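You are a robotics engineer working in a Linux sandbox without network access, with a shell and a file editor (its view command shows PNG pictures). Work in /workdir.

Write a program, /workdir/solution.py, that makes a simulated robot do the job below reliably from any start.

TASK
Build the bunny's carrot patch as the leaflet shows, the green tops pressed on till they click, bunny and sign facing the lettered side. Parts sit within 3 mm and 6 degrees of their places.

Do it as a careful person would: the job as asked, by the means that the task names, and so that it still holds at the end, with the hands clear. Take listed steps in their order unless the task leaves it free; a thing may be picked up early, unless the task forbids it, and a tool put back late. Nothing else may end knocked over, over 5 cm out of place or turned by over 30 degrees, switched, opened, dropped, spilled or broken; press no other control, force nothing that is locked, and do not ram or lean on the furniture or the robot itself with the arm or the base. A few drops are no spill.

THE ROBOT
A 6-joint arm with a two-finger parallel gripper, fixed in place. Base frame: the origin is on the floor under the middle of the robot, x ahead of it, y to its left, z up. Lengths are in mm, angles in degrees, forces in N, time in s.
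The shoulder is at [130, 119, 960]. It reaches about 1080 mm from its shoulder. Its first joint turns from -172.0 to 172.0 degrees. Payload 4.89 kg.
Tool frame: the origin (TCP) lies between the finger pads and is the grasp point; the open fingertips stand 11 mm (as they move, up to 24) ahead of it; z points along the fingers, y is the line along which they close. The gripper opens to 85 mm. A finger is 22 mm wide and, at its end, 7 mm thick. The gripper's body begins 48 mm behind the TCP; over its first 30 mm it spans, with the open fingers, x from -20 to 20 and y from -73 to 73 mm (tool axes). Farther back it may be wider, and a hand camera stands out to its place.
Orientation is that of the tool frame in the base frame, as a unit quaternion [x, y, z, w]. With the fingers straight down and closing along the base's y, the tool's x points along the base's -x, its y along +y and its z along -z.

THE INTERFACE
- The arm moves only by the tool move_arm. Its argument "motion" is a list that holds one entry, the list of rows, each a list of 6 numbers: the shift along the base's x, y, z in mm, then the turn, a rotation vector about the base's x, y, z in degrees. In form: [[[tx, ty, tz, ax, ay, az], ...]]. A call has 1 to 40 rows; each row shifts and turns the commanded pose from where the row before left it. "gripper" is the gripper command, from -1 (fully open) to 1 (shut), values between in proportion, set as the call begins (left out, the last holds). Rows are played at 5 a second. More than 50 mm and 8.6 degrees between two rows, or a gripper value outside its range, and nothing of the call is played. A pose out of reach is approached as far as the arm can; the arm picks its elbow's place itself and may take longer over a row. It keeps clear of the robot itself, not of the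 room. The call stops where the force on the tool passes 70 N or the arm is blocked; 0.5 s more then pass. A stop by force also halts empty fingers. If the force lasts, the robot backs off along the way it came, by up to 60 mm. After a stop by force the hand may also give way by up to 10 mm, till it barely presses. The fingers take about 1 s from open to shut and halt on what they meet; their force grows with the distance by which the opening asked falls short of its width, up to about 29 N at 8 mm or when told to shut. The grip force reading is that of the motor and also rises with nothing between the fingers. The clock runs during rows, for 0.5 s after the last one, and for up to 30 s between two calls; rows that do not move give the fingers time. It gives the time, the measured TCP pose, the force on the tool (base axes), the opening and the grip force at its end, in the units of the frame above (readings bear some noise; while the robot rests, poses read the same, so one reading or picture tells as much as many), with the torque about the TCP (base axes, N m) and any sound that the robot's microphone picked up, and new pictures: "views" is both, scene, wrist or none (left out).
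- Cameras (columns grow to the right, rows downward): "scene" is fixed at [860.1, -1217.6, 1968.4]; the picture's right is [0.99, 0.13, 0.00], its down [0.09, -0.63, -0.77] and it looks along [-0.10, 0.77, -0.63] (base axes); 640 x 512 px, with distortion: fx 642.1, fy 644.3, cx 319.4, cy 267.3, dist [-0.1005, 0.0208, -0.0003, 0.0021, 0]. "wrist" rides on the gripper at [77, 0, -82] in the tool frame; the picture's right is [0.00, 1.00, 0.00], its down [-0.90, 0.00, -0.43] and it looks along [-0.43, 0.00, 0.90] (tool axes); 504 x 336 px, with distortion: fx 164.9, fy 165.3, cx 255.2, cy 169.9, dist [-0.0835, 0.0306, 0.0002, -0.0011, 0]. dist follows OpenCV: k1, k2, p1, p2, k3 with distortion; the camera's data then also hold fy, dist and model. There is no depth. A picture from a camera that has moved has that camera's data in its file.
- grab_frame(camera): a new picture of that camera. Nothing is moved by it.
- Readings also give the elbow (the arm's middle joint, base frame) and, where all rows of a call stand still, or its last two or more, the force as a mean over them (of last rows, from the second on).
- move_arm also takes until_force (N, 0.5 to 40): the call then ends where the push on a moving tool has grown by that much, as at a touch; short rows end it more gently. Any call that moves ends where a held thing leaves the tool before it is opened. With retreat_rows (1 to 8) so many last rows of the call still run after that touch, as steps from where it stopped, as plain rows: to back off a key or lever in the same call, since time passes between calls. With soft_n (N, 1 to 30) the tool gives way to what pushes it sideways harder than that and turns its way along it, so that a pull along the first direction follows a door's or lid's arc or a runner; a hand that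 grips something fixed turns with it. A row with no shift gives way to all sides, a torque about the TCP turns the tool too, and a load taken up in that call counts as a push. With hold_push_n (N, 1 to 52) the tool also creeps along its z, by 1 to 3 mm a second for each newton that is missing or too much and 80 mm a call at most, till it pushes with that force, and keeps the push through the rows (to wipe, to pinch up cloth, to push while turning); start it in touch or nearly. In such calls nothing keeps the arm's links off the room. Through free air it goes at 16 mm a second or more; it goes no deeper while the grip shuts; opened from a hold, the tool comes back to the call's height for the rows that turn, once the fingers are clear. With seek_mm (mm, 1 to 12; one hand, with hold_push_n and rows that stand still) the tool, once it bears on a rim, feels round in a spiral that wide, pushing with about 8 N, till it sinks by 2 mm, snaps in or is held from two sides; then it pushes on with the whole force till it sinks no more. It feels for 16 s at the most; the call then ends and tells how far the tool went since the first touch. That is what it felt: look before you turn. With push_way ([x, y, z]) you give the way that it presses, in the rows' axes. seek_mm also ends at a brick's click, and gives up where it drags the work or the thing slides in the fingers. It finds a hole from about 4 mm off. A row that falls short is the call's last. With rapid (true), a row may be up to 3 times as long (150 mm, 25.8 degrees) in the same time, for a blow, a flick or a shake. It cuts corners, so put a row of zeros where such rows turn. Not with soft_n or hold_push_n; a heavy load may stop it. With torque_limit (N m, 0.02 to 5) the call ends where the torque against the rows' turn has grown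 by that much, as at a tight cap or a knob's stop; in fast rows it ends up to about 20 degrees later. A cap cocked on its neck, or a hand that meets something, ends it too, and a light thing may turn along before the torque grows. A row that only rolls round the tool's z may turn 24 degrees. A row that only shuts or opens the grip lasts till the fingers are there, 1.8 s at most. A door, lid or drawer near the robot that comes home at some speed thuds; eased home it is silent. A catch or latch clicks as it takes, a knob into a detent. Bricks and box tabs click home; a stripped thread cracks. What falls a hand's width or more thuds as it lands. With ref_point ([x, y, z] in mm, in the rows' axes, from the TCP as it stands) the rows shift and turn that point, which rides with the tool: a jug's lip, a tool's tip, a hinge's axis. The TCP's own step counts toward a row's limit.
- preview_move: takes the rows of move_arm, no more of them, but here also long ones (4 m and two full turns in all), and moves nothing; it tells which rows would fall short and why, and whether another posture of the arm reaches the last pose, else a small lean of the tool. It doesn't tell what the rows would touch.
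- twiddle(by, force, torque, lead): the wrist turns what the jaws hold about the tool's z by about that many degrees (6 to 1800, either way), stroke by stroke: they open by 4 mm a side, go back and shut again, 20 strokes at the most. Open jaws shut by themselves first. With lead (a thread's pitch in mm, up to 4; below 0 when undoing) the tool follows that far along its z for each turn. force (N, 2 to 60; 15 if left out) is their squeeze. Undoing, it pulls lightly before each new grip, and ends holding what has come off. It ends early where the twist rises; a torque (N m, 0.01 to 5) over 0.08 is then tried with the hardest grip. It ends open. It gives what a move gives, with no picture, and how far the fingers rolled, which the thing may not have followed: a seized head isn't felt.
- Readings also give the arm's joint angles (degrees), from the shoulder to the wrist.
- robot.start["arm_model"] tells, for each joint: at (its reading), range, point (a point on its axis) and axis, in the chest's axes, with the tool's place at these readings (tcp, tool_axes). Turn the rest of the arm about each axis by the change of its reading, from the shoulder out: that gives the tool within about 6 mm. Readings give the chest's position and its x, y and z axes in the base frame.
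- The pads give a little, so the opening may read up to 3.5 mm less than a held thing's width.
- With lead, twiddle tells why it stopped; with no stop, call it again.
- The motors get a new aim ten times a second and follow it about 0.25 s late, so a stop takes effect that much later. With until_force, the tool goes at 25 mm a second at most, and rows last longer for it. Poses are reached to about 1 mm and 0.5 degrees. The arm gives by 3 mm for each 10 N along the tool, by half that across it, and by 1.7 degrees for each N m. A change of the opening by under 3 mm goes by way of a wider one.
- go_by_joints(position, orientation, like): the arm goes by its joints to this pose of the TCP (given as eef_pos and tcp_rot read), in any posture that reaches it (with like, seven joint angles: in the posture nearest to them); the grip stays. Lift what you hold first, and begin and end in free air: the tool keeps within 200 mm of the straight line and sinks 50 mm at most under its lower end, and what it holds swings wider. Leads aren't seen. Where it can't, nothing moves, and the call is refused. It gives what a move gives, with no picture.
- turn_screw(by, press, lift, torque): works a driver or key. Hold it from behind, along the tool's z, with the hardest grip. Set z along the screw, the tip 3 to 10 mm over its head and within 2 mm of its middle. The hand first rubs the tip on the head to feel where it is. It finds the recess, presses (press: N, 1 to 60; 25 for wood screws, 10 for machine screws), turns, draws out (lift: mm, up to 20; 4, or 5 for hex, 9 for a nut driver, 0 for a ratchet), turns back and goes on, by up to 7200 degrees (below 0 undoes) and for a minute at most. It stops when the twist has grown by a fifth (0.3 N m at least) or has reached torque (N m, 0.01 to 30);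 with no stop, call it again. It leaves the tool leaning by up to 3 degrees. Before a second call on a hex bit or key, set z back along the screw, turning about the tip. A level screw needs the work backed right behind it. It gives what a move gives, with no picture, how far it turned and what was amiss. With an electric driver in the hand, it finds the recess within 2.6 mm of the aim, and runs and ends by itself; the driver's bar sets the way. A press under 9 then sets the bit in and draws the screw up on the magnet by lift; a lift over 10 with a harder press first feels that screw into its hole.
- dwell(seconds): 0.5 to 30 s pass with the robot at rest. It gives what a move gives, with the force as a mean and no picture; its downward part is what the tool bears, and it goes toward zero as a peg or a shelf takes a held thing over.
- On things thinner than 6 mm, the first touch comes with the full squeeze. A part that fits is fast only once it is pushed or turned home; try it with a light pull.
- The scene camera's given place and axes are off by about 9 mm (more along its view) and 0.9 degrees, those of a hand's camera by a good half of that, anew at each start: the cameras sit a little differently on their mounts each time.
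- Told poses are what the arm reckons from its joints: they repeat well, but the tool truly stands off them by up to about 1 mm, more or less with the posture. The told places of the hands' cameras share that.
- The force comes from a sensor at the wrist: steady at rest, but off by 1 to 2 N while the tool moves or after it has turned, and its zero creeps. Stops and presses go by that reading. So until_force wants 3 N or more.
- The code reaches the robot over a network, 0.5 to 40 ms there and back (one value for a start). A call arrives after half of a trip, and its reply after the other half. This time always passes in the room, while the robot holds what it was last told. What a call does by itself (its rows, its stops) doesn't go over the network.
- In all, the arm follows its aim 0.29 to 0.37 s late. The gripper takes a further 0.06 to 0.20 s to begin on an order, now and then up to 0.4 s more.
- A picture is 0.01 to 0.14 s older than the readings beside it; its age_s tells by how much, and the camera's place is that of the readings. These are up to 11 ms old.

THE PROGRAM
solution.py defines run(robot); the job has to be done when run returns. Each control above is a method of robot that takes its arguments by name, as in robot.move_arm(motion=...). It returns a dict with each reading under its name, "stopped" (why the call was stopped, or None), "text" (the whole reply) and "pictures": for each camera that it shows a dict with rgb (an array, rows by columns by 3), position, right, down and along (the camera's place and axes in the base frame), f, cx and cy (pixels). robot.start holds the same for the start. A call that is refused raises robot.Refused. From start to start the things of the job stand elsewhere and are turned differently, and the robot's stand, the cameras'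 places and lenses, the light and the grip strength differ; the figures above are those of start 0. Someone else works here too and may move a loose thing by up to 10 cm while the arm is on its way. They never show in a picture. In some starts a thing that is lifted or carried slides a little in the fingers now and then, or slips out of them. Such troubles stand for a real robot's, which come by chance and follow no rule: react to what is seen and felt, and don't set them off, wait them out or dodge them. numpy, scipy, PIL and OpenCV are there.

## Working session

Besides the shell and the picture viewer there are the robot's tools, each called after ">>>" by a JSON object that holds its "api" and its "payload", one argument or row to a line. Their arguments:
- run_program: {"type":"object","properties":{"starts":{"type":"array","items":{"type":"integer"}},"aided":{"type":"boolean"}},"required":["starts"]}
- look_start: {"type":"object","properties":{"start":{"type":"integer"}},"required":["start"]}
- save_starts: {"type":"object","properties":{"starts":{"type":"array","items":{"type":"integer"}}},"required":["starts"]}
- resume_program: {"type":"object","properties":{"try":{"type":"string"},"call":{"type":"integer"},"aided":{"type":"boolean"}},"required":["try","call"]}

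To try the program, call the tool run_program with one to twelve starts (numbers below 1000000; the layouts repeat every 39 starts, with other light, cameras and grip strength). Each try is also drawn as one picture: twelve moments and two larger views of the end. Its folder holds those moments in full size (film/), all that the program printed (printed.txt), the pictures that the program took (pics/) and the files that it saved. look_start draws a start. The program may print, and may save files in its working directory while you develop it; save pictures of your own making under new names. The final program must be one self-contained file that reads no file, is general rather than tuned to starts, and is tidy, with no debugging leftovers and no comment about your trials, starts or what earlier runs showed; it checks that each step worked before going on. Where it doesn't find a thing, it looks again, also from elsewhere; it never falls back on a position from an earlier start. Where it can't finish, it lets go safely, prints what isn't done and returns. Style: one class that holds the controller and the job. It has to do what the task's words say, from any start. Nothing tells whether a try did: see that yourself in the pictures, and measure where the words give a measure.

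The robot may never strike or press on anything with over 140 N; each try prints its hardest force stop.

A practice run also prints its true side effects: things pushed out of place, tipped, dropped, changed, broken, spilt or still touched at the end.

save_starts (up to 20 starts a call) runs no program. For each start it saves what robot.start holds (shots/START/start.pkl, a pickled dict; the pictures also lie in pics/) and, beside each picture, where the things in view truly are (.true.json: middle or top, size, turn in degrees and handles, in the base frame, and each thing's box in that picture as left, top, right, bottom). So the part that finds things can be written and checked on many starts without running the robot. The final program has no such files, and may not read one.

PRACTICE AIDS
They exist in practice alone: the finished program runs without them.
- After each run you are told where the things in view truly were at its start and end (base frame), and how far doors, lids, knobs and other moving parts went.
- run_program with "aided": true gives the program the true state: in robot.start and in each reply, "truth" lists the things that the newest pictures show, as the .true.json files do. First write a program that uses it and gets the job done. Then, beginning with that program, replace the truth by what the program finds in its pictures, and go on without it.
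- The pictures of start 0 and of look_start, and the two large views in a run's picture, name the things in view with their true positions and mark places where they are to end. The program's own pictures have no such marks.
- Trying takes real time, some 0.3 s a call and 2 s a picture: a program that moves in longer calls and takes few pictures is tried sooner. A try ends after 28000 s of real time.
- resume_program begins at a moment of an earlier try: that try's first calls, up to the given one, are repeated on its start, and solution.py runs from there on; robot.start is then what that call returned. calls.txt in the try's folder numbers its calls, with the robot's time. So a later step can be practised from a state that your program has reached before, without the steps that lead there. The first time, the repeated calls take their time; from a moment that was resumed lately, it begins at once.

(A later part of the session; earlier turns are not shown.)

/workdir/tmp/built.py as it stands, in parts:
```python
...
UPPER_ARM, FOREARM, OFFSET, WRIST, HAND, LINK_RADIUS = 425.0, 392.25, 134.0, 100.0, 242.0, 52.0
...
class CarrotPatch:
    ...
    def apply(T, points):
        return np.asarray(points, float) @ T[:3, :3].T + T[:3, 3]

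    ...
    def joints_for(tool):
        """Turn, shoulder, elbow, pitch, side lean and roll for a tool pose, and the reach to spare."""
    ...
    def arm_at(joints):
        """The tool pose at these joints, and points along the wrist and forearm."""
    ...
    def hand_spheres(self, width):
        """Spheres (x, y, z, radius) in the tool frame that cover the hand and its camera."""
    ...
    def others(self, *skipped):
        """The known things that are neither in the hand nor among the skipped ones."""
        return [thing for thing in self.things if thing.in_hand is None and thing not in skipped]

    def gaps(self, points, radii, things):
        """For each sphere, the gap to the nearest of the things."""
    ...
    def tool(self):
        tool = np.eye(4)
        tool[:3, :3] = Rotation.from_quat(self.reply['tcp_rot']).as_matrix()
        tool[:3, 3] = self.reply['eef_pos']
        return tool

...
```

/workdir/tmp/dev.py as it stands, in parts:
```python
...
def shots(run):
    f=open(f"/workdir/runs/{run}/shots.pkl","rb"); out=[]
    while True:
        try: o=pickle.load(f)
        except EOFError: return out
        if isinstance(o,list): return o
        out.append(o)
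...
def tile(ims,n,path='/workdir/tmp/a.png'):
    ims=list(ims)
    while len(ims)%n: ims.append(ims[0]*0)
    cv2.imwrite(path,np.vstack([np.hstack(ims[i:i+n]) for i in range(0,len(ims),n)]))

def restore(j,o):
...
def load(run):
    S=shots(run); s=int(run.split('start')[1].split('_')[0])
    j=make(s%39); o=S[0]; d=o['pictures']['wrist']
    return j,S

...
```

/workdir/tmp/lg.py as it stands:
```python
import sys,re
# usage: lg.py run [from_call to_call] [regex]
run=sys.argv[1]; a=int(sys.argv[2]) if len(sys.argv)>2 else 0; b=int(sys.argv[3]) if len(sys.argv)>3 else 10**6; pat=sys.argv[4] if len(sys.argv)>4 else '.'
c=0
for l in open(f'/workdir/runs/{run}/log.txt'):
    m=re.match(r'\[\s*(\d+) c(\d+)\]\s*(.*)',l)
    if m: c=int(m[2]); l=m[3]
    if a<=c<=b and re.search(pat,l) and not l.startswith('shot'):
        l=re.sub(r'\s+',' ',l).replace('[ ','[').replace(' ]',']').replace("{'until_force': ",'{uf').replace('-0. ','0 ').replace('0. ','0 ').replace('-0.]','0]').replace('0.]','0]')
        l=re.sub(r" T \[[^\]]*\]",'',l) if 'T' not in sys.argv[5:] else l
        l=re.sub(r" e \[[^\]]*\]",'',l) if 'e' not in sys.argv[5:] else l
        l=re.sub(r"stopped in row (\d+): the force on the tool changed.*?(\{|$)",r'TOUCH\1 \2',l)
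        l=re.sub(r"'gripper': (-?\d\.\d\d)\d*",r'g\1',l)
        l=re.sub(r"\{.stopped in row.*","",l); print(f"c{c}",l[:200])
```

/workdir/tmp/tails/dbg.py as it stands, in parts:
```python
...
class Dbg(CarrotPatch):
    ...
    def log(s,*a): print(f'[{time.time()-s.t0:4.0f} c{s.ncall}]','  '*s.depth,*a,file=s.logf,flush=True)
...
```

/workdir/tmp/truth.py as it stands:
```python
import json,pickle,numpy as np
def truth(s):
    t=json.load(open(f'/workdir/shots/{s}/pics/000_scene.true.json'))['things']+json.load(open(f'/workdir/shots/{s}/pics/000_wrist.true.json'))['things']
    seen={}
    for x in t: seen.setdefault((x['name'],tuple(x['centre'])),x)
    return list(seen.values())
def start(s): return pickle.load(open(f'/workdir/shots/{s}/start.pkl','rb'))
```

```bash
cd /workdir; sed -i 's/^    elif l.startswith(.plan.) and .(. in l:/    elif l.startswith("plan") and "(" in l:\n        l=l.replace("array(","").replace("])","]").replace(".,",",").replace(", ",",")/' tmp/sm.py; for s in 4 5 6 7 9; do echo "=== $s"; python3 tmp/sm.py 017_start$s; done
```

```text
=== 4

#3 sign c81: p>bed 0 (8.0,[0,0,107],0) take(c83) DROP S35 F None [628 -553] z 742-809 vs [-0.5 -4.5 -20] t 75.4/77; !the front of the sign can not be told !the front of the sign can not be told !the front of the sign can not be told FAILED
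#4 bunny c133: p>bed 1 (14.4,[0,0,100],0) take(c135) DROP S59 F None [416 -447] z 739-753 vs [-0.4 0.9 -0.8] t 90.0/90; p>bed 19 (33.6,[0,-18,93],46) take(c182) low21.7 low21.7 low-0.2 rel
#6 carrot c224: p>bed 1 (26.4,[0,0,58],0) take(c224) DROP S94 F None [571 -732] z 735-763 vs [-1.5 -0.4 -4] t 83.7/85; p>bed 4 (26.4,[-1,1,58],8) take(c249) S102(sign) F None [629 -548] z 761-825 vs [-0.6 -0.4 -2.9] t 77.3/77; p>bed 4 (26.4,[-2,0,58],8) take(c266) low-0.2 rel
#7 carrot c283: S115 F None [571 -732] z 735-763 vs [-1.1 -0.4 -3.7] t 83.3/85; S122 F None [571 -732] z 734-763 vs [-1.4 -0.3 -3.9] t 82.7/85; p>bed 34 (26.4,[4,13,67],13) take(c311) low-0.4 rel S135 F None [532 -466] z 739-766 vs [-1.1 1 -0.2] t 85.1/85; p>bed 29 (26.4,[-11,0,69],49) take(c343) low21.2 low21.0 low-0.2 rel
#8 top c372: p>carrot 5 (21.0,[0,0,33],0) take(c372) DROP S154 F tray [490 -688] z 763-810 vs [-0.8 0.4 -0.4] t 0.0/0; p>carrot 5 (21.0,[0,0,33],0) take(c397) low-0.5 rel
#11 long fence c454: p>bed 38 (6.0,[72,0,50],16) take(c454) DROP S185 F None [544 -295] z 764-816 vs [-0.8 -0.8 -6] t 180.0/0; S192 F None [544 -295] z 769-821 vs [-0.8 -0.8 -0.7] t 0.0/0; p>table 38 (6.0,[69,0,50],0) take(c493) low-0.2 rel S204 F None [475 -450] z 739-791 vs [-0.2 -0.5 -0.7] t 0.0/0; p>bed 35 (6.0,[-72,0,50],16) take(c523) low-0.1 rel
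=== 5

#0 long fence c27: p>bed 6 (6.0,[0,0,50],0) take(c27) DROP S16 F None [484 -233] z 740-746 vs [0.4 0.6 -0.2] t 90.0/90; p>bed 6 (6.0,[0,0,50],0) take(c52) low0.0 rel
#2 short fence c88: p>bed 6 (6.0,[0,0,50],0) take(c88) DROP S38 F rack [380 -52] z 746-798 vs [-0.4 1.3 -0.2] t 0.0/0; p>bed 6 (6.0,[0,0,50],0) take(c111) low-0.4 rel
#3 sign c129: p>bed 0 (8.0,[0,0,107],0) take(c131) DROP S54 F None [499 -562] z 745-879 vs [-0.3 0.1 -0.4] t 8.5/8; p>bed 0 (8.0,[0,0,107],8) take(c158) low-0.4 rel
#8 top c247: p>carrot 5 (21.0,[0,0,33],0) take(c247) DROP S97 F tray [358 -560] z 764-811 vs [-0.1 1.4 0.6] t 0.0/0; p>carrot 5 (21.0,[0,0,33],0) take(c272) low-0.4 rel
#10 top c306: p>carrot 12 (21.0,[0,0,33],0) take(c306) DROP S119 F None [338 -774] z 740-763 vs [0.7 0.1 -0.6] t 85.0/87; p>table 11 (21.0,[19,-0,41],15) take(c331) low0.6 rel S131 F None [300 -475] z 740-787 vs [0.7 -0.1 0.5] t 0.0/0; p>carrot 12 (21.0,[0,0,33],0) take(c362) !the arm fell short of its aim p>carrot 12 (21.0,[0,0,33],0) take(c363) !the arm fell short of its aim p>carrot 12 (21.0,[0,0,33],0) take(c364) !the arm fell short of its aim FAILED
#11 long fence c366: S139 F None [484 -231] z 740-746 vs [0.2 1.6 -0.2] t 90.0/90; S146 F None [484 -232] z 740-746 vs [0.1 1.3 -0.2] t 90.0/90; !there is no way to bring the long fence  FAILED
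=== 6

#0 long fence c27: p>bed 6 (6.0,[0,0,50],0) take(c27) DROP S16 F rack [683 37] z 746-798 vs [0.4 0 -0] t 0.3/0; p>bed 6 (6.0,[0,0,50],0) take(c50) low0.1 rel
#3 sign c104: p>bed 1 (8.0,[0,0,107],0) take(c106) DROP S45 F None [693 -462] z 744-874 vs [1.2 0.4 -1.7] t 8.0/8; p>bed 1 (8.0,[0,0,107],8) take(c133) low-0.8 rel
#4 bunny c150: p>bed 0 (14.4,[0,0,100],0) take(c154) DROP S64 F None [516 -702] z 740-754 vs [0.6 -0.1 -0.1] t 90.0/90; p>table 27 (45.0,[0,18,46],28) take(c181) low0.2 rel S77 F None [492 -593] z 740-754 vs [0 0.3 -0.1] t 90.0/90; p>table 17 (33.6,[0,19,89],20) take(c213) S87 F None [494 -673] z 740-754 vs [0.9 1 -0.1] t 90.0/90; p>table 27 (45.0,[0,18,46],28) take(c234) low0.0 rel S100 F None [491 -592] z 740-754 vs [0.1 0.4 -0.1] t 90.0/90; p>table 17 (33.6,[0,19,89],20) take(c266) S110 F None [491 -592] z 740-754 vs [0.1 0.6 -0.1] t 90.0/90; p>table 23 (33.6,[0,19,89],20) take(c290) S120 F None [491 -592] z 740-754 vs [0.1 0.5 -0.1] t 90.0/90; p>table 29 (33.6,[0,19,89],20) take(c314) S130 F None [491 -592] z 740-754 vs [0.1 0.4 -0.1] t 90.0/90; p>table 35 (33.6,[0,19,89],20) take(c338) S140 F None [491 -592] z 740-754 vs [0.1 0.5 -0.1] t 90.0/90; p>table 41 (33.6,[0,19,89],20) take(c362) S150 F None [491 -592] z 740-754 vs [0.3 0.5 -0.1] t 90.0/90; p>table 47 (33.6,[0,19,89],20) take(c386) S160 F None [491 -592] z 740-754 vs [0.1 0.7 -0.1] t 90.0/90; p>table 53 (33.6,[0,19,89],20) take(c410) S170 F None [491 -592] z 740-754 vs [0.3 0.5 -0.1] t 90.0/90; p>table 59 (33.6,[0,19,89],20) take(c434) S180 F None [491 -592] z 740-754 vs [0.2 0.4 -0.1] t 90.0/90; p>table 65 (33.6,[0,19,89],20) take(c458) S190 F None [491 -592] z 740-754 vs [0.1 0.3 -0.1] t 90.0/90; p>table 27 (45.0,[0,18,46],28) take(c482) low0.3 rel !the bunny could not be set in its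 place FAILED
#8 top c552: p>carrot 5 (21.0,[0,0,33],0) take(c552) DROP S226 F None [529 -479] z 764-787 vs [1.6 0.8 0.4] t 85.0/87; p>carrot 5 (21.0,[0,0,33],0) take(c577) low-0.9 rel
#9 top c594: p>carrot 16 (21.0,[1,-1,33],8) take(c594) DROP S242 F None [456 -371] z 740-763 vs [0.7 0.1 1.4] t 85.0/87; p>carrot 10 (21.0,[6,-18,41],15) take(c619) low-5.9 rel
=== 7

#1 short fence c47: p>bed 6 (6.0,[0,0,50],0) take(c47) DROP S23 F rack [495 -64] z 746-798 vs [-0.5 0.1 -0.3] t 0.0/0; p>bed 6 (6.0,[0,0,50],0) take(c72) low-0.5 rel
#3 sign c108: p>bed 0 (8.0,[0,0,107],0) take(c110) DROP S46 F tray [682 -580] z 745-875 vs [0.3 0.6 -0.8] t 0.3/0; p>bed 0 (8.0,[0,0,107],0) take(c135) low21.0 low20.8 low-0.9 rel
#5 carrot c179: p>bed 3 (26.4,[0,0,68],0) take(c179) DROP S71 F None [456 -764] z 740-822 vs [0.2 0.4 -0.2] t 0.0/0; p>bed 3 (26.4,[0,0,68],0) take(c204) low-0.3 rel
#6 carrot c221: p>bed 10 (26.4,[0,5,57],24) take(c221) DROP S87 F None [566 -524] z 740-767 vs [0.4 -0.9 0.4] t 85.1/85; p>bed 10 (26.4,[-5,1,57],24) take(c246) low-0.2 rel
#7 carrot c264: p>bed 33 (26.4,[0,9,67],57) take(c264) S102 F None [566 -524] z 740-767 vs [0.3 -0.8 0.4] t 85.1/85; p>bed 33 (26.4,[-6,6,67],57) take(c284) S111 F None [566 -524] z 740-767 vs [0.4 -0.8 0.4] t 85.1/85; p>bed 33 (26.4,[9,-0,67],57) take(c305) S120 F None [566 -523] z 740-767 vs [0.4 -0.4 0.4] t 85.1/85; p>bed 34 (26.4,[11,-0,69],49) take(c326) p>bed 29 (26.4,[14,-0,69],23) take(c338) low-0.2 rel
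#8 top c355: p>carrot 5 (21.0,[0,0,33],0) take(c355) DROP S141 F None [678 -438] z 740-763 vs [0.7 -0.4 1.3] t 85.0/87; p>carrot 5 (21.0,[0,0,33],0) take(c378) low0.4 rel
#11 long fence c433: p>bed 39 (6.0,[-72,0,50],16) take(c433) DROP S171 F None [597 -115] z 759-765 vs [0.1 -0.3 -0.7] t 90.0/90; p>rack 13 (52.2,[6,-21,26],38) take(c458) low-0.4 rel S183 F None [639 -32] z 746-935 vs [0.5 0.6 -0.3] t 90.2/90; p>bed 43 (6.0,[-74,0,49],66) take(c488) low9.6 rel
=== 9

#0 long fence c27: p>bed 6 (6.0,[0,0,50],0) take(c27) DROP S16 F rack [509 -94] z 745-797 vs [-0.1 0.3 -0.9] t 0.0/0; p>bed 6 (6.0,[0,0,50],0) take(c52) low-0.7 rel
#1 short fence c70: p>bed 6 (6.0,[0,0,50],0) take(c70) DROP S32 F None [519 -316] z 739-784 vs [-0.3 -0.5 -1.7] t 97.0/97; p>bed 6 (6.0,[0,0,50],0) take(c95) low-0.2 rel
#2 short fence c113: p>rack 1 (52.2,[4,-21,26],23) take(c113) DROP S48 F None [597 -122] z 739-821 vs [0 0.2 -1.2] t 89.6/90; p>rack 1 (52.2,[-7,-20,26],7) take(c138) low0.3 rel S60 F None [489 -47] z 745-867 vs [0 0.4 -1.3] t 90.3/90; p>bed 17 (6.0,[-8,0,47],50) take(c168) low-0.4 rel
#3 sign c186: p>bed 2 (8.0,[0,0,107],0) take(c188) DROP S77 F None [546 -631] z 738-781 vs [-0.1 0 -2.4] t 105.4/106; p>table 20 (58.0,[0,-18,112],5) take(c215) low0.9 rel S90 F None [293 -467] z 739-747 vs [-0.9 -0.1 -0.9] t 90.0/90; p>bed 19 (14.0,[0,-22,82],38) take(c247) low0.1 rel
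#11 long fence c387: p>bed 39 (6.0,[72,0,50],16) take(c387) DROP S151 F None [558 -80] z 745-810 vs [0.4 0.4 -1] t 4.2/4; p>bed 35 (6.0,[72,0,50],12) take(c412) low4.4 rel
```

```bash
cd /workdir; for s in 11 12 30; do echo "=== $s"; python3 tmp/sm.py 017_start$s; done; cat tmp/ov3.py
```

```text
=== 11

#2 short fence c63: p>bed 6 (6.0,[0,0,50],0) take(c63) DROP S28 F None [499 -247] z 760-776 vs [-0.2 0.3 -0] t 93.5/93; S35 F None [500 -247] z 760-776 vs [-0.1 0.2 0] t 93.6/93; S42 F None [500 -247] z 760-777 vs [-0.1 0.4 0.1] t 93.8/93; !there is no way to bring the short fence FAILED
#3 sign c117: p>bed 0 (8.0,[0,0,107],0) take(c119) DROP S54 F None [538 -457] z 769-778 vs [-0.4 0 -0.8] t 90.5/90; p>bed 25 (58.0,[0,15,121],62) take(c146) S64 F None [542 -457] z 768-778 vs [0 0.3 -0.8] t 90.5/90; p>bed 31 (58.0,[0,15,121],63) take(c168) S74 F None [545 -456] z 768-778 vs [-0.3 -0.2 -0.9] t 90.6/90; p>bed 37 (58.0,[0,15,121],63) take(c190) S84 F None [549 -455] z 768-778 vs [-0.1 0.4 -0.7] t 90.6/90; p>bed 43 (58.0,[0,15,121],63) take(c212) low21.2 low-0.6 rel
#5 carrot c262: p>bed 3 (26.4,[0,0,68],0) take(c262) DROP S114 F None [362 -379] z 740-767 vs [0.6 -0.6 0.9] t 85.1/85; p>bed 3 (26.4,[0,0,68],0) take(c287) low0.2 rel
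#7 carrot c321: p>bed 17 (26.4,[3,-12,69],41) take(c321) DROP S136 F None [345 -391] z 740-767 vs [0.2 -0.2 0.9] t 85.1/85; p>bed 17 (26.4,[-0,11,69],49) take(c346) low0.3 rel
#10 top c397: p>carrot 11 (21.0,[0,0,33],0) take(c397) DROP S164 F None [376 -583] z 761-783 vs [-0.5 1.3 -1] t 90.3/88; p>carrot 13 (21.0,[-15,-11,41],28) take(c422) low-1.0 rel
=== 12

#0 long fence c27: p>bed 6 (6.0,[0,0,50],0) take(c27) DROP S16 F rack [542 -47] z 746-798 vs [-2.4 0.2 -0.1] t 0.0/7; p>bed 6 (6.0,[0,0,50],0) take(c50) low-0.4 rel
#2 short fence c88: p>bed 6 (6.0,[0,0,50],0) take(c88) DROP S39 F rack [494 -45] z 746-798 vs [-0.6 -2.4 -0.3] t 0.0/0; p>bed 6 (6.0,[0,0,50],0) take(c113) low-0.4 rel
#3 sign c131: p>bed 1 (8.0,[0,0,107],0) take(c133) DROP S56 F None [528 -379] z 768-778 vs [-0.1 0.4 -0.9] t 90.2/90; p>tray 24 (14.0,[0,23,79],28) take(c160) low16.0 low-1.6 rel S70 F tray [540 -569] z 746-876 vs [0.2 -0.1 -0.4] t 0.0/0; p>bed 0 (8.0,[0,0,107],0) take(c194) low-0.7 rel
#7 carrot c266: p>bed 7 (26.4,[-0,-2,68],8) take(c266) DROP S106 F None [713 -583] z 740-767 vs [0.4 0.9 0.7] t 85.1/85; p>table 24 (26.4,[10,-10,69],23) take(c291) low0.1 rel S118 F None [350 -275] z 740-822 vs [-0.4 0.1 0.1] t 0.0/0; p>bed 6 (26.4,[-1,1,68],8) take(c321) low-1.3 rel
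#9 top c357: p>carrot 9 (21.0,[0,0,33],0) take(c357) DROP S141 F None [459 -538] z 764-788 vs [-0.8 0.9 1.6] t 85.0/87; p>carrot 9 (21.0,[0,0,33],0) take(c382) low-0.6 rel
#10 top c399: p>carrot 13 (21.0,[5,15,44],49) take(c399) DROP S157 F None [547 -343] z 760-783 vs [0.6 -0.3 -6.3] t 95.0/87; S164 F None [547 -342] z 761-784 vs [0.7 -0.2 -5.4] t 95.2/87; S171 F None [546 -341] z 770-794 vs [-0.7 1.2 -0.2] t 85.0/87; !there is no way to bring the top to its  FAILED
=== 30

#1 short fence c45: p>bed 6 (6.0,[0,0,50],0) take(c45) DROP S22 F rack [566 233] z 746-798 vs [1.9 -0.7 -0.2] t 0.0/0; p>bed 6 (6.0,[0,0,50],0) take(c70) low-0.1 rel
#7 carrot c182: p>bed 6 (26.4,[-1,1,68],8) take(c182) DROP S71 F None [812 -363] z 740-822 vs [0.6 -0.4 -0.2] t 0.0/0; p>bed 6 (26.4,[1,1,68],8) take(c207) low-0.4 rel
#8 top c224: p>carrot 5 (21.0,[0,0,33],0) take(c224) DROP S87 F None [605 -208] z 764-787 vs [0.3 1.1 1.1] t 85.0/87; p>carrot 5 (21.0,[0,0,33],0) take(c249) low-0.3 rel
#10 top c283: p>carrot 11 (21.0,[19,-0,41],15) take(c283) DROP S109 F None [530 -36] z 768-816 vs [0.1 0.9 -2.4] t 141.1/147; S116 F None [530 -35] z 769-818 vs [0 0.8 -0.9] t 144.0/147; S123 F None [534 -35] z 769-818 vs [0.9 0.8 -0.6] t 147.1/147; !there is no way to bring the top to its  FAILED
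#11 long fence c337: p>bed 19 (6.0,[-69,0,50],0) take(c337) DROP S134 F None [691 340] z 740-770 vs [-0.3 0.2 -0.1] t 118.3/118; S141 F None [691 341] z 740-770 vs [0 0.4 -0.2] t 118.4/118; S148 F None [691 340] z 740-770 vs [-0.1 0.2 -0] t 118.4/118; !there is no way to bring the long fence  FAILED
from dev import *
# ov3.py run:shot:kind,kind ... : whole-picture overlay (state after that shot)
ims=[]; cache={}
for a in sys.argv[1:]:
    run,n,kinds=(a.split(':')+[''])[:3]; n=int(n)
    if run not in cache: cache[run]=load(run)
    j,S=cache[run]; restore(j,S[min(n+1,len(S)-1)]); v=view(j,S[n]); v.rgb=255*(v.rgb/255)**0.7
    ims.append(overlay(j,v,[t for t in j.things if any(k and k in t.kind for k in kinds.split(','))],k=2,gain=1.0))
tile(ims,min(len(ims),2))
```

```bash
cd /workdir; p(){ echo "== $1 $2"; python3 tmp/lg.py 017_start$1 $2 $3 'move|TROUBLE|^fit' | cut -c1-190; }; p 23 426 430; p 6 216 220; p 7 267 271; p 11 149 153; p 5 362 363; p 23 294 295;  grep -h "out of reach" runs/017*/log.txt | sed 's/.*-> \(\[[^]]*\]\).*as far as the arm can.: /\1 /' | cut -c1-220
```

```text
== 23 426
c426 fit top [170] sup 0.59 0.58 amt 81 d [0.2 -0.2 0.5 0 0 0] vs [-1.4 0.6 1.1] yaw 3.4 tilt 85.0/87
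c427 move t917 6 -> [552.6, -601.6, 798.9] err [0.1 -0.6 -0.5 0.1 -0.2 0] F [1.0, -0.5, 1.7] w 36.0 0.0 
c428 fit top [171] sup 0.50 0.47 amt 137 d [-0.2 0.3 0 -0.2 -0.1 0] vs [-1.5 0.2 1.1] yaw 3.6 tilt 85.0/87
c429 move t919 11 {uf6} -> [568.8, -605.8, 781.2] err [-10.2 2.6 13.5 0 -0.2 -0.3] F [1.2, 2.3, 2.0] w 36.0 0.2 TOUCH9 
c429 ! TROUBLE the top is not where it was
c430 move t923 18 -> [613.8, -609.2, 937.2] err [-0.1 -0.2 -0.4 0.3 0.1 0.2] F [-1.4, 0.5, -2.6] w 36.0 0.1 
== 6 216
c216 fit bunny [85] sup 0.89 0.89 amt 117 d [0.1 0 -0.2 0 -0.1 0] vs [-0.4 0.4 -0.2] yaw 0.2 tilt 90.0/90
c217 move t452 6 -> [541.4, -679.4, 805.8] err [-2. 2.6 0.3 -0.5 0.1 0] F [-2.3, 0.5, -1.8] w 48.4 0.1 {'out of reach, approached as far as the arm can': 'row 5 (row 5: joint 3 at its end (1
c218 fit bunny [86] sup 0.08 0.10 amt 213 d [-0.3 0 -0.2 0 0 0] vs [0.2 53.4 -0.2] yaw 2.2 tilt 90.0/90
c218 ! TROUBLE the bunny is not where it was
c219 move t457 21 -> [546.1, -633.5, 942.1] err [-0.5 0.3 0 0 -0.5 -0.2] F [-2.2, 0.9, -2.9] w 48.4 0.0 
== 7 267
c267 fit carrot [100] sup 0.52 0.53 amt 80 d [-0.3 0 0.2 0 0.4 0] vs [0.2 -0.8 0.4] yaw 26.4 tilt 85.1/85
c268 move t572 6 -> [466.8, -501.4, 784.9] err [0 0.2 -0.3 0 -0.2 -0.2] F [-1.1, 3.9, 1.1] w 41.6 0.1 
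c269 fit carrot [101] sup 0.77 0.76 amt 131 d [-0.5 -0.1 0 0 0.2 0] vs [0.3 -0.5 0.3] yaw 26.6 tilt 85.1/85
c270 move t574 11 {uf6} -> [490.3, -507.1, 769.3] err [-10.9 1.9 7.1 -0.1 -0.1 0.1] F [0.1, -0.2, -1.2] w 41.6 0.1 TOUCH10 
c270 ! TROUBLE the carrot is not where it was
c271 move t579 20 -> [549.9, -500.0, 947.0] err [-0.4 0.4 0.4 -0.1 0.1 0] F [1.4, -3.6, -1.2] w 41.6 0.0 
== 11 149
c149 fit sign [62] sup 0.82 0.82 amt 120 d [-0.1 0 0.1 0 0 0] vs [-0.1 0.1 -0.9] yaw 0.5 tilt 90.5/90
c150 move t348 6 -> [379.8, -447.7, 807.1] err [-0.5 -0.5 -0.3 0 -0.2 -0.1] F [-2.1, -1.0, -2.6] w 72.8 0.0 
c151 fit sign [63] sup 0.98 0.98 amt 165 d [0.4 -0.2 -0.2 0 0 0] vs [0.1 -0.3 -1.1] yaw 0.5 tilt 90.5/90
c152 move t351 11 {uf6} -> [414.1, -450.5, 788.8] err [-3.6 -0.6 1. 0 -0.2 -0.1] F [-0.1, 0.3, 0.0] w 73.2 0.1 TOUCH11 
c152 ! TROUBLE the sign is not where it was
c153 move t356 19 -> [494.0, -445.3, 939.2] err [-0.5 -0.2 0.6 -0.2 0 0.3] F [2.5, 0.8, 2.8] w 73.2 0.1 
== 5 362
c363 move t725 23 -> [235.6, -475.1, 797.1] err [-64.1 0 -125. 55.1 -54.4 -78.] F [0.1, -0.1, -0.1] w 28.8 0.0 {'out of reach, approached as far as the arm can': "row 1 (row 1: the arm would
c363 ! TROUBLE the arm fell short of its aim
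== 23 294
c294 fit carrot [119] sup 0.73 0.70 amt 53 d [0.9 0.9 -0.1 0.5 -0.5 -0.1] vs [0 -1.3 0] yaw -11.4 tilt 85.1/85
c295 move t638 5 -> [551.4, -630.8, 814.3] err [-8. 9.1 -0.5 -0.1 -0.3 0] F [0.2, 0.4, -0.1] w 38.9 0.1 {'out of reach, approached as far as the arm can': 'row 4 (row 4: joint 3 at its end (
c295 ! TROUBLE the arm fell short of its aim
[486.3, -141.6, 868.3] "row 3 (row 3: the arm would meet the robot's body; short by 13.0 mm and 0.0 degrees)"}
[486.4, -141.7, 868.2] "row 1 (row 1: the arm would meet the robot's body; short by 6.0 mm and 0.0 degrees)"}
[486.4, -141.7, 868.2] "row 1 (row 1: the arm would meet the robot's body; short by 6.0 mm and 0.0 degrees)"}
[486.4, -141.7, 868.2] "row 1 (row 1: the arm would meet the robot's body; short by 6.0 mm and 0.0 degrees)"}
[486.4, -141.6, 868.2] "row 1 (row 1: the arm would meet the robot's body; short by 6.0 mm and 0.0 degrees)"}
[486.4, -141.6, 868.2] "row 1 (row 1: the arm would meet the robot's body; short by 6.0 mm and 0.0 degrees)"}
[486.4, -141.6, 868.2] "row 1 (row 1: the arm would meet the robot's body; short by 6.0 mm and 0.0 degrees)"}
[486.4, -141.7, 868.2] "row 1 (row 1: the arm would meet the robot's body; short by 6.0 mm and 0.0 degrees)"}
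[551.4, -630.8, 814.3] 'row 4 (row 4: joint 3 at its end (1 is at the shoulder); short by 12.0 mm and 0.0 degrees)'}
[235.5, -475.1, 797.2] "row 2 (row 2: the arm would meet the robot's body; short by 13.0 mm and 0.0 degrees)"}
[235.6, -475.1, 797.1] "row 1 (row 1: the arm would meet the robot's body; short by 6.0 mm and 0.0 degrees)"}
[235.6, -475.1, 797.1] "row 1 (row 1: the arm would meet the robot's body; short by 6.0 mm and 0.0 degrees)"}
[235.6, -475.1, 797.1] "row 1 (row 1: the arm would meet the robot's body; short by 6.0 mm and 0.0 degrees)"}
[235.6, -475.1, 797.1] "row 1 (row 1: the arm would meet the robot's body; short by 6.0 mm and 0.0 degrees)"}
[235.6, -475.1, 797.1] "row 1 (row 1: the arm would meet the robot's body; short by 6.0 mm and 0.0 degrees)"}
[235.6, -475.1, 797.1] "row 1 (row 1: the arm would meet the robot's body; short by 6.0 mm and 0.0 degrees)"}
[235.6, -475.1, 797.1] "row 1 (row 1: the arm would meet the robot's body; short by 10.0 mm and 8.0 degrees)"}
[235.6, -475.1, 797.1] "row 1 (row 1: the arm would meet the robot's body; short by 6.0 mm and 0.0 degrees)"}
[235.6, -475.1, 797.1] "row 1 (row 1: the arm would meet the robot's body; short by 6.0 mm and 0.0 degrees)"}
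[235.6, -475.1, 797.1] "row 1 (row 1: the arm would meet the robot's body; short by 6.0 mm and 0.0 degrees)"}
[235.6, -475.1, 797.1] "row 1 (row 1: the arm would meet the robot's body; short by 6.0 mm and 0.0 degrees)"}
[235.6, -475.1, 797.1] "row 1 (row 1: the arm would meet the robot's body; short by 6.0 mm and 0.0 degrees)"}
[235.6, -475.1, 797.1] "row 1 (row 1: the arm would meet the robot's body; short by 6.0 mm and 0.0 degrees)"}
[235.6, -475.1, 797.1] "row 1 (row 1: the arm would meet the robot's body; short by 20.0 mm and 8.0 degrees)"}
[235.6, -475.1, 797.1] "row 1 (row 1: the arm would meet the robot's body; short by 6.0 mm and 0.0 degrees)"}
[235.6, -475.1, 797.1] "row 1 (row 1: the arm would meet the robot's body; short by 6.0 mm and 0.0 degrees)"}
[235.6, -475.1, 797.1] "row 1 (row 1: the arm would meet the robot's body; short by 6.0 mm and 0.0 degrees)"}
[235.6, -475.1, 797.1] "row 1 (row 1: the arm would meet the robot's body; short by 6.0 mm and 0.0 degrees)"}
[235.6, -475.1, 797.1] "row 1 (row 1: the arm would meet the robot's body; short by 18.0 mm and 8.0 degrees)"}
[235.6, -475.1, 797.1] "row 1 (row 1: the arm would meet the robot's body; short by 6.0 mm and 0.0 degrees)"}
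[235.6, -475.1, 797.1] "row 1 (row 1: the arm would meet the robot's body; short by 6.0 mm and 0.0 degrees)"}
[235.6, -475.1, 797.1] "row 1 (row 1: the arm would meet the robot's body; short by 6.0 mm and 0.0 degrees)"}
[235.6, -475.1, 797.1] "row 1 (row 1: the arm would meet the robot's body; short by 20.0 mm and 8.0 degrees)"}
[235.6, -475.1, 797.1] "row 1 (row 1: the arm would meet the robot's body; short by 6.0 mm and 0.0 degrees)"}
[235.6, -475.1, 797.1] "row 1 (row 1: the arm would meet the robot's body; short by 6.0 mm and 0.0 degrees)"}
[235.6, -475.1, 797.1] "row 1 (row 1: the arm would meet the robot's body; short by 6.0 mm and 0.0 degrees)"}
[235.6, -475.1, 797.1] "row 1 (row 1: the arm would meet the robot's body; short by 6.0 mm and 0.0 degrees)"}
[235.6, -475.1, 797.1] "row 1 (row 1: the arm would meet the robot's body; short by 18.0 mm and 8.0 degrees)"}
[235.6, -475.1, 797.1] "row 1 (row 1: the arm would meet the robot's body; short by 6.0 mm and 0.0 degrees)"}
[541.4, -679.4, 805.8] 'row 5 (row 5: joint 3 at its end (1 is at the shoulder); short by 4.0 mm and 0.0 degrees)'}
[542.3, -678.7, 805.4] 'row 1 (row 1: joint 3 at its end (1 is at the shoulder); short by 4.0 mm and 0.0 degrees)'}
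[541.9, -678.4, 804.7] 'row 1 (row 1: joint 3 at its end (1 is at the shoulder); short by 4.0 mm and 0.0 degrees)'}
[541.7, -679.2, 805.7] 'row 1 (row 1: joint 3 at its end (1 is at the shoulder); short by 3.0 mm and 1.0 degrees)'}
[541.7, -678.8, 805.2] 'row 1 (row 1: joint 3 at its end (1 is at the shoulder); short by 4.0 mm and 0.0 degrees)'}
[542.7, -678.4, 805.6] 'row 1 (row 1: joint 3 at its end (1 is at the shoulder); short by 4.0 mm and 0.0 degrees)'}
[541.9, -679.1, 804.7] 'row 1 (row 1: joint 3 at its end (1 is at the shoulder); short by 4.0 mm and 1.0 degrees)'}
[541.8, -679.0, 805.7] 'row 1 (row 1: joint 3 at its end (1 is at the shoulder); short by 3.0 mm and 0.0 degrees)'}
[542.2, -679.1, 805.1] 'row 1 (row 1: joint 3 at its end (1 is at the shoulder); short by 3.0 mm and 0.0 degrees)'}
[542.1, -678.8, 805.1] 'row 1 (row 1: joint 3 at its end (1 is at the shoulder); short by 4.0 mm and 0.0 degrees)'}
```

```bash
cd /workdir; cat > tmp/t40.py <<'EOF'
from dev import *
import re
def near(j,tool,width):
    sp=j.hand_spheres(width); P=j.apply(tool,sp[:,:3]); links=j.arm_at(j.joints_for(tool)[0])[1]
    P=np.vstack([P,links]); R=np.r_[sp[:,3],np.full(len(links),LINK_RADIUS)]; names=[str(x.round()) for x in sp]+[f'link{k}' for k in range(len(links))]
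    out=[]; g=P[:,2]-R-j.table; out.append((g.min(),'table',names[g.argmin()]))
    for t in j.others():
        g=j.gaps(P,R,[t]); out.append((g.min(),t.kind,names[g.argmin()]))
    return [(round(a,1),b,c) for a,b,c in sorted(out)[:4]]
if __name__=='__main__':
  for run,n,p,w in (('017_start23',171,[568.8,-605.8,781.2],36),('017_start7',101,[490.3,-507.1,769.3],41.6),('017_start11',63,[414.1,-450.5,788.8],73)):
    j,S=load(run); restore(j,S[n]); t=j.tool(); t[:3,3]=p
    print(run,j.joints_for(t),S[n]['joint angles'],'\n ',t[:3,:3].T.round(2).tolist(),near(j,t,w))
  for run,n in (('017_start6',86),('017_start5',139),('017_start1',391)):
    j,S=load(run); n=min(n,len(S)-1); restore(j,S[n]); t=j.tool(); print(run,t[:3,3],j.joints_for(t),S[n]['joint angles'],t[:3,:3].T.round(2).tolist())
  print([(k,v) for k,v in start(0)['arm_model'].items()] if isinstance(start(0)['arm_model'],dict) else start(0)['arm_model'])
EOF
cd tmp; python3 t40.py; grep -n "486.3, -141.6" -B6 ../runs/017_start*/log.txt | cut -c1-170
```

```text
017_start23 (array([-69.54,  39.59,  92.29,  26.47,  32.75, 132.85]), np.float64(250.55063218530915)) [-70.8, 47.4, 0.0, 95.0, 168.2, 56.7, 131.6] 
  [[0.73, -0.19, 0.66], [-0.25, -0.97, -0.0], [0.64, -0.16, -0.75]] [(np.float64(0.0), 'tray', '[-11.  26.  23.   0.]'), (np.float64(7.0), 'top', '[-11. -18.  23.   0.]'), (np.float64(17.2), 'table', '[-11.  26.  23.   0.]'), (np.float64(41.0), 'long fence', '[ -8. -60. -73.   8.]')]
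017_start7 (array([-78.38,  39.25, 116.58,  32.69,  50.  , 130.02]), np.float64(386.75869725837964)) [-80.9, 47.2, 0.0, 120.3, 197.6, 38.8, 126.6] 
  [[0.53, -0.12, 0.84], [-0.22, -0.98, -0.0], [0.82, -0.19, -0.54]] [(np.float64(0.0), 'tray', '[ 6. 21. 22.  0.]'), (np.float64(7.2), 'carrot', '[ -6. -21.  22.   0.]'), (np.float64(8.4), 'table', '[-11.  28.  22.   0.]'), (np.float64(28.9), 'top', '[11. 28. 22.  0.]')]
017_start11 (array([-89.28,  47.68, 129.79,   8.16,  62.36,  99.42]), np.float64(469.2280113627335)) [-93.8, 36.0, 0.0, 132.8, 168.2, 27.3, 89.5] 
  [[0.46, -0.03, 0.89], [-0.06, -1.0, -0.0], [0.89, -0.05, -0.46]] [(np.float64(0.0), 'bed', '[11. 36. 15.  0.]'), (np.float64(6.3), 'sign', '[-11. -36.  15.   0.]'), (np.float64(10.9), 'carrot', '[   0.    0. -130.   46.]'), (np.float64(31.8), 'table', '[-11.  44.  15.   0.]')]
017_start6 [ 541.4 -679.4  805.8] (array([-63.5 ,   9.48,   4.03, -19.58,  -1.49,  -3.35]), np.float64(0.5044842578537327)) [-63.5, 81.2, 0.0, 2.6, 64.2, 91.5, -3.3] [[-0.47, 0.82, 0.34], [0.86, 0.5, -0.0], [-0.17, 0.29, -0.94]]
017_start5 [ 235.6 -475.1  797.1] (array([-112.57,   56.02,  122.95,  -47.32,   60.44,   39.08]), np.float64(425.8913440804668)) [-112.6, 34.0, 0.0, 123.0, 109.7, 29.5, 39.0] [[0.33, -0.01, 0.94], [-0.0, -1.0, -0.01], [0.94, 0.0, -0.33]]
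017_start1 [ 410.2 -334.1  935.6] (array([-61.27,  89.54, 124.97,   9.44,   2.96, -17.06]), np.float64(438.55961953095135)) [-61.2, 0.5, 0.0, 124.9, 134.9, 87.1, -17.0] [[-0.71, 0.68, -0.17], [0.69, 0.72, 0.0], [0.12, -0.12, -0.99]]
[('at', [-30.37, 6.47, 0.0, 99.89, 106.35, 90.01, -30.36]), ('range', [[-170.0, 170.0], [-95.0, 112.0], [0.0, 0.0], [2.0, 164.0], [-66.0, 273.0], [-170.0, 170.0], [-175.0, 175.0]]), ('point', [[60.0, 0.0, 0.0], [129.8, 119.1, 0.0], [129.8, 119.1, 0.0], [104.9, -18.2, 422.3], [429.4, -208.3, 311.9], [493.6, -98.7, 311.9], [579.9, -149.3, 211.9]]), ('axis', [[0.0, 0.0, 1.0], [0.5055, 0.8628, 0.0], [0.0, 0.0, 0.0], [0.5055, 0.8628, 0.0], [-0.5055, -0.8628, 0.0], [-0.8628, 0.5055, 0.0001], [-0.0002, -0.0001, -1.0]]), ('slides', [False, False, False, False, False, False, False]), ('tcp', [579.8, -149.3, 69.9]), ('tool_axes', [[-1.0, 0.0002, 0.0002], [0.0002, 1.0, -0.0001], [-0.0002, -0.0001, -1.0]])]
../runs/017_start1/log.txt-2125-[3784 c964]      > release
../runs/017_start1/log.txt-2126-[3786 c965]        move t2411 1 {'gripper': -0.41647058823529415} -> [547.9, -138.2, 832.8] err [ 0.3  0.2  0.   0.  -0.3 -0.2] F [0.3, 0.
../runs/017_start1/log.txt-2127-[3788 c966]        move t2412 6  -> [511.8, -140.1, 853.5] err [ 0.5  0.5 -0.2  0.  -0.3 -0.2] F [-0.3, 0.3, -0.4] T [-0.01, -0.09, -0.05]
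../runs/017_start1/log.txt-2128-[3788 c966]      = True
../runs/017_start1/log.txt-2129-[3788 c966]    > find_again long fence
../runs/017_start1/log.txt-2130-[3788 c966]      SEARCH long fence first shot 370
../runs/017_start1/log.txt:2131:[3790 c967]      move t2414 35  -> [486.3, -141.6, 868.3] err [-102.4  -42.9 -111.8  -49.8  -33.7  109.2] F [0.4, -0.1, -0.7] T [0.02, -0.
```

```bash
cd /workdir; cat > tmp/t41.py <<'EOF'
from dev import *
j,S=load('017_start1')
for n in (369,370,371):
    restore(j,S[n]); t=j.tool(); print(t[:3,3],j.joints_for(t),S[n]['joint angles'],t[:3,:3].T.round(2).tolist(),S[n]['elbow'], j.arm_at(j.joints_for(t)[0])[1][[3,7,8,10]].round())
j,S=load('017_start5'); restore(j,S[139]); t=j.tool(); print(j.arm_at(j.joints_for(t)[0])[1][[3,7,8,10]].round(),S[139]['elbow'])
EOF
cd tmp; python3 t41.py; ls ../runs/017_start5/film | head -20
```

```text
[ 548.  -137.8  865.5] (array([-53.69,  54.97, 149.26,  43.21,  47.22, -37.63]), np.float64(598.3379448633996)) [-53.7, 35.0, 0.0, 149.3, 227.5, 42.8, -37.7] [[-0.49, -0.03, -0.87], [-0.07, 1.0, 0.01], [0.87, 0.06, -0.5]] [210.1, -192.9, 1308.2] [[ 167. -188.  917.]
 [ 295.  -94.  917.]
 [ 338. -152.  985.]
 [ 284.  -79.  900.]]
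[ 486.3 -141.6  868.3] (array([-65.79,  56.8 , 159.88,  32.46,  54.39, -51.97]), np.float64(670.8789065818805)) [-65.8, 33.1, 0.0, 159.9, 225.3, 35.7, -52.1] [[-0.49, -0.03, -0.87], [-0.06, 1.0, -0.0], [0.87, 0.05, -0.49]] [162.0, -209.0, 1316.0] [[  96. -142.  934.]
 [ 241.  -76.  934.]
 [ 276. -153.  987.]
 [ 233.  -57.  920.]]
[ 486.4 -141.7  868.2] (array([-65.7 ,  57.05, 159.83,  32.39,  54.22, -51.97]), np.float64(670.5855252278877)) [-65.7, 33.0, 0.0, 159.8, 225.2, 35.7, -52.1] [[-0.49, -0.03, -0.87], [-0.06, 1.0, 0.0], [0.87, 0.05, -0.49]] [162.1, -208.0, 1316.0] [[  97. -142.  934.]
 [ 242.  -76.  934.]
 [ 276. -153.  988.]
 [ 233.  -57.  921.]]
[[-113. -352.  952.]
 [  34. -413.  952.]
 [   8. -475.  878.]
 [  40. -397.  970.]] [-24.9, -222.0, 1312.0]
00_0s.png
01_28s.png
02_74s.png
03_107s.png
04_144s.png
05_183s.png
06_253s.png
07_326s.png
08_407s.png
09_512s.png
10_642s.png
11_772s.png
```

View /workdir/runs/017_start5/film.png

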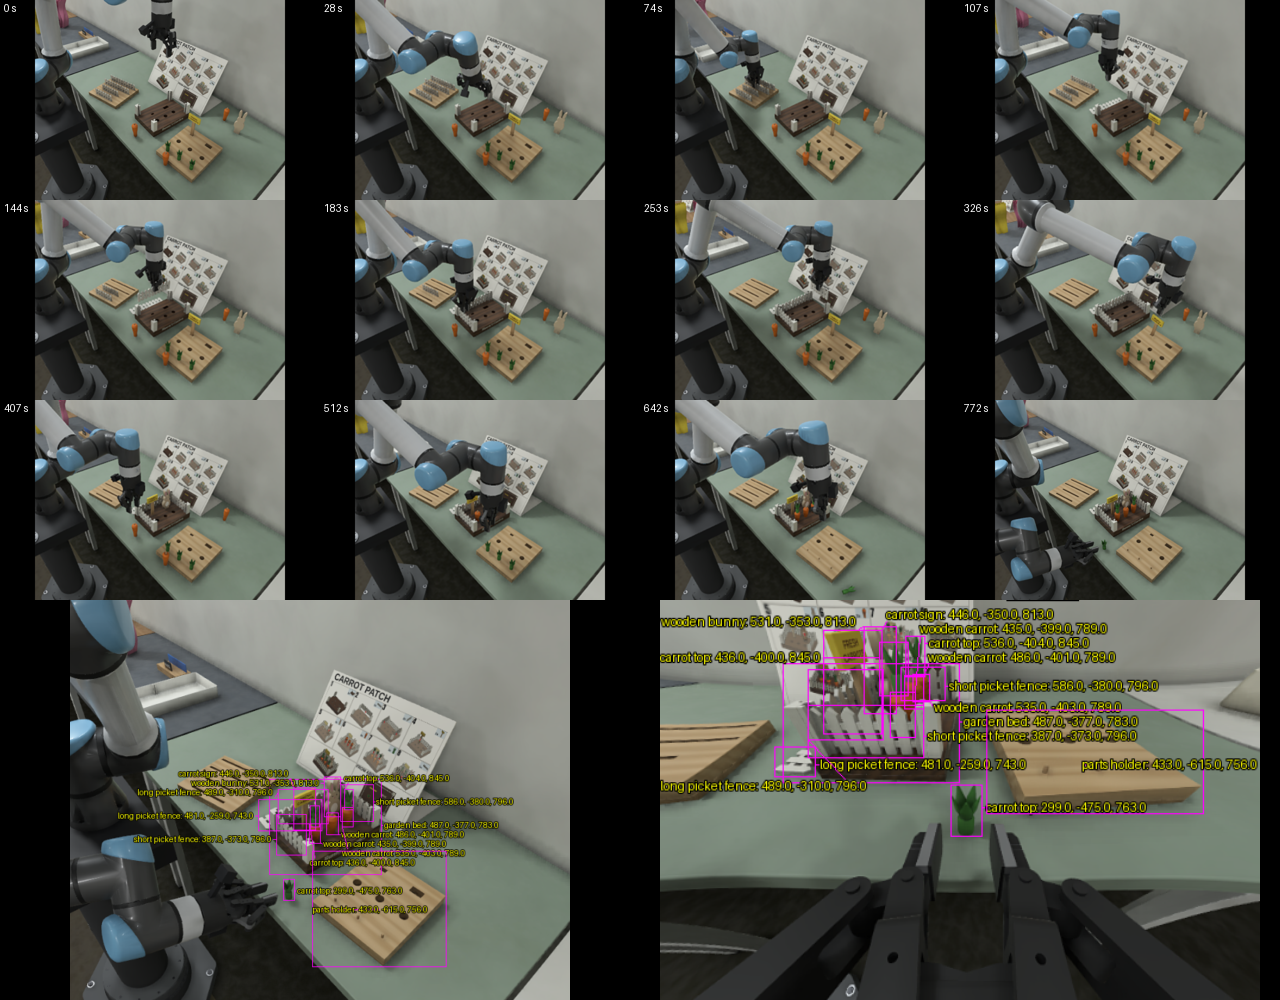

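```bash
cd /workdir; cat > tmp/t42.py <<'EOF'
from dev import *
import os
for run in sorted(os.listdir('../runs')):
    if run[:3] not in sys.argv[1:]: continue
    S=shots(run); s=int(run.split('start')[1]); out=[]
    prev={}
    for n,o in enumerate(S):
        held=[t['kind'] for t in o['state']['things'] if t['in_hand'] is not None]
        for x in o.get('truth',[]):
            nm=x['name']; c=np.array(x['centre'])
            if nm in('garden bed','parts holder','fence holder','leaflet','wooden bunny') or nm=='wooden carrot':
                L=prev.setdefault(nm,[])
                if abs(c[2]-{'wooden bunny':805,'wooden carrot':781}.get(nm,c[2]))>1.5: continue
                if all(np.linalg.norm(c-p)>4 for p in L):
                    L.append(c)
                    if len(L)>(3 if nm=='wooden carrot' else 1): out.append((n,nm,c.tolist(),round(min(np.linalg.norm(c-p) for p in L[:-1]))))
    print(run,out[:3])
EOF
cd tmp; python3 t42.py 013 014 015 016 017; cd ..; for r in runs/017*; do python3 - $r <<'EOF'
import sys
L=open(sys.argv[1]+'/log.txt').read().split('\n')
for k,l in enumerate(L):
    if ' DROP ' in l and 'INJECT' not in L[k-1]: print(sys.argv[1][5:],l[:170])
EOF
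done
```

```text
013_start2 []
013_start8 []
014_start10 []
014_start13 []
014_start16 []
014_start20 []
014_start21 []
014_start3 []
015_start19 []
015_start3 []
016_start10 []
016_start100 []
016_start101 []
016_start102 []
016_start104 []
016_start105 []
016_start106 []
016_start107 []
016_start13 []
016_start19 []
016_start20 []
016_start25 []
017_start1 [(68, 'wooden bunny', [427.0, -352.0, 805.0], 478), (86, 'wooden carrot', [583.0, -407.0, 781.0], 187), (98, 'wooden carrot', [425.0, -424.0, 781.0], 52)]
017_start11 [(84, 'garden bed', [516.0, -395.0, 783.0], 7), (94, 'garden bed', [521.0, -394.0, 783.0], 5)]
017_start12 [(118, 'wooden carrot', [350.0, -275.0, 781.0], 74)]
017_start23 [(137, 'wooden carrot', [648.0, -553.0, 781.0], 163), (199, 'parts holder', [565.0, -729.0, 756.0], 6), (244, 'parts holder', [569.0, -732.0, 756.0], 5)]
017_start30 []
017_start4 []
017_start5 []
017_start6 []
017_start7 [(102, 'parts holder', [615.0, -627.0, 756.0], 4), (120, 'parts holder', [619.0, -629.0, 756.0], 4)]
017_start9 []
017_start1 [2104 c459]      DROP carrot [425.4, -424.8, 845.4] stopped in row 4: the held thing left the tool; the commanded pose is now the measured one 7 {'until_force': 8} t 1174
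017_start1 [2847 c657]      DROP carrot [529.1, -815.8, 976.0] stopped in row 11: the held thing left the tool; the commanded pose is now the measured one 21 {} t 1729.3
017_start1 [3327 c825]      DROP long fence [755.0, -157.0, 856.9] stopped in row 3: the held thing left the tool; the commanded pose is now the measured one 7 {'until_force': 8} t 
017_start12 [ 148 c36]      DROP long fence [540.8, -89.6, 950.1] stopped in row 10: the held thing left the tool; the commanded pose is now the measured one 16 {} t 81.2
017_start6 [ 158 c36]      DROP long fence [681.9, 35.9, 939.4] stopped in row 9: the held thing left the tool; the commanded pose is now the measured one 11 {} t 79.4
017_start7 [1467 c364]      DROP top [668.3, -343.0, 933.0] stopped in row 17: the held thing left the tool; the commanded pose is now the measured one 17 {} t 793.9
```

```bash
cd /workdir; cat > tmp/t43.py <<'EOF'
from dev import *
d=start(0)['pictures']['scene']
def bp(u,v,z):
    K=np.array([[d['f'],0,d['cx']],[0,d['fy'],d['cy']],[0,0,1]]); x,y=cv2.undistortPoints(np.array([[[u,v]]],float),K,np.array(d['dist']))[0,0]
    r=x*np.array(d['right'])+y*np.array(d['down'])+np.array(d['along']); p=np.array(d['position']); return (p+r*(z-p[2])/r[2]).round()
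for uv in ((150,283),(105,347),(48,248),(10,315),(85,280)): print(uv,bp(*uv,797))
ims=[cv2.resize(start(s)['pictures']['scene']['rgb'][100:512,0:320,::-1],None,fx=1.2,fy=1.2) for s in (0,5,12)]
tile(ims,3)
EOF
cd tmp; python3 t43.py
```

```text
(150, 283) [203.  68. 797.]
(105, 347) [ 171. -187.  797.]
(48, 248) [-167.  181.  797.]
(10, 315) [-136. -113.  797.]
(85, 280) [ 11.  55. 797.]
```

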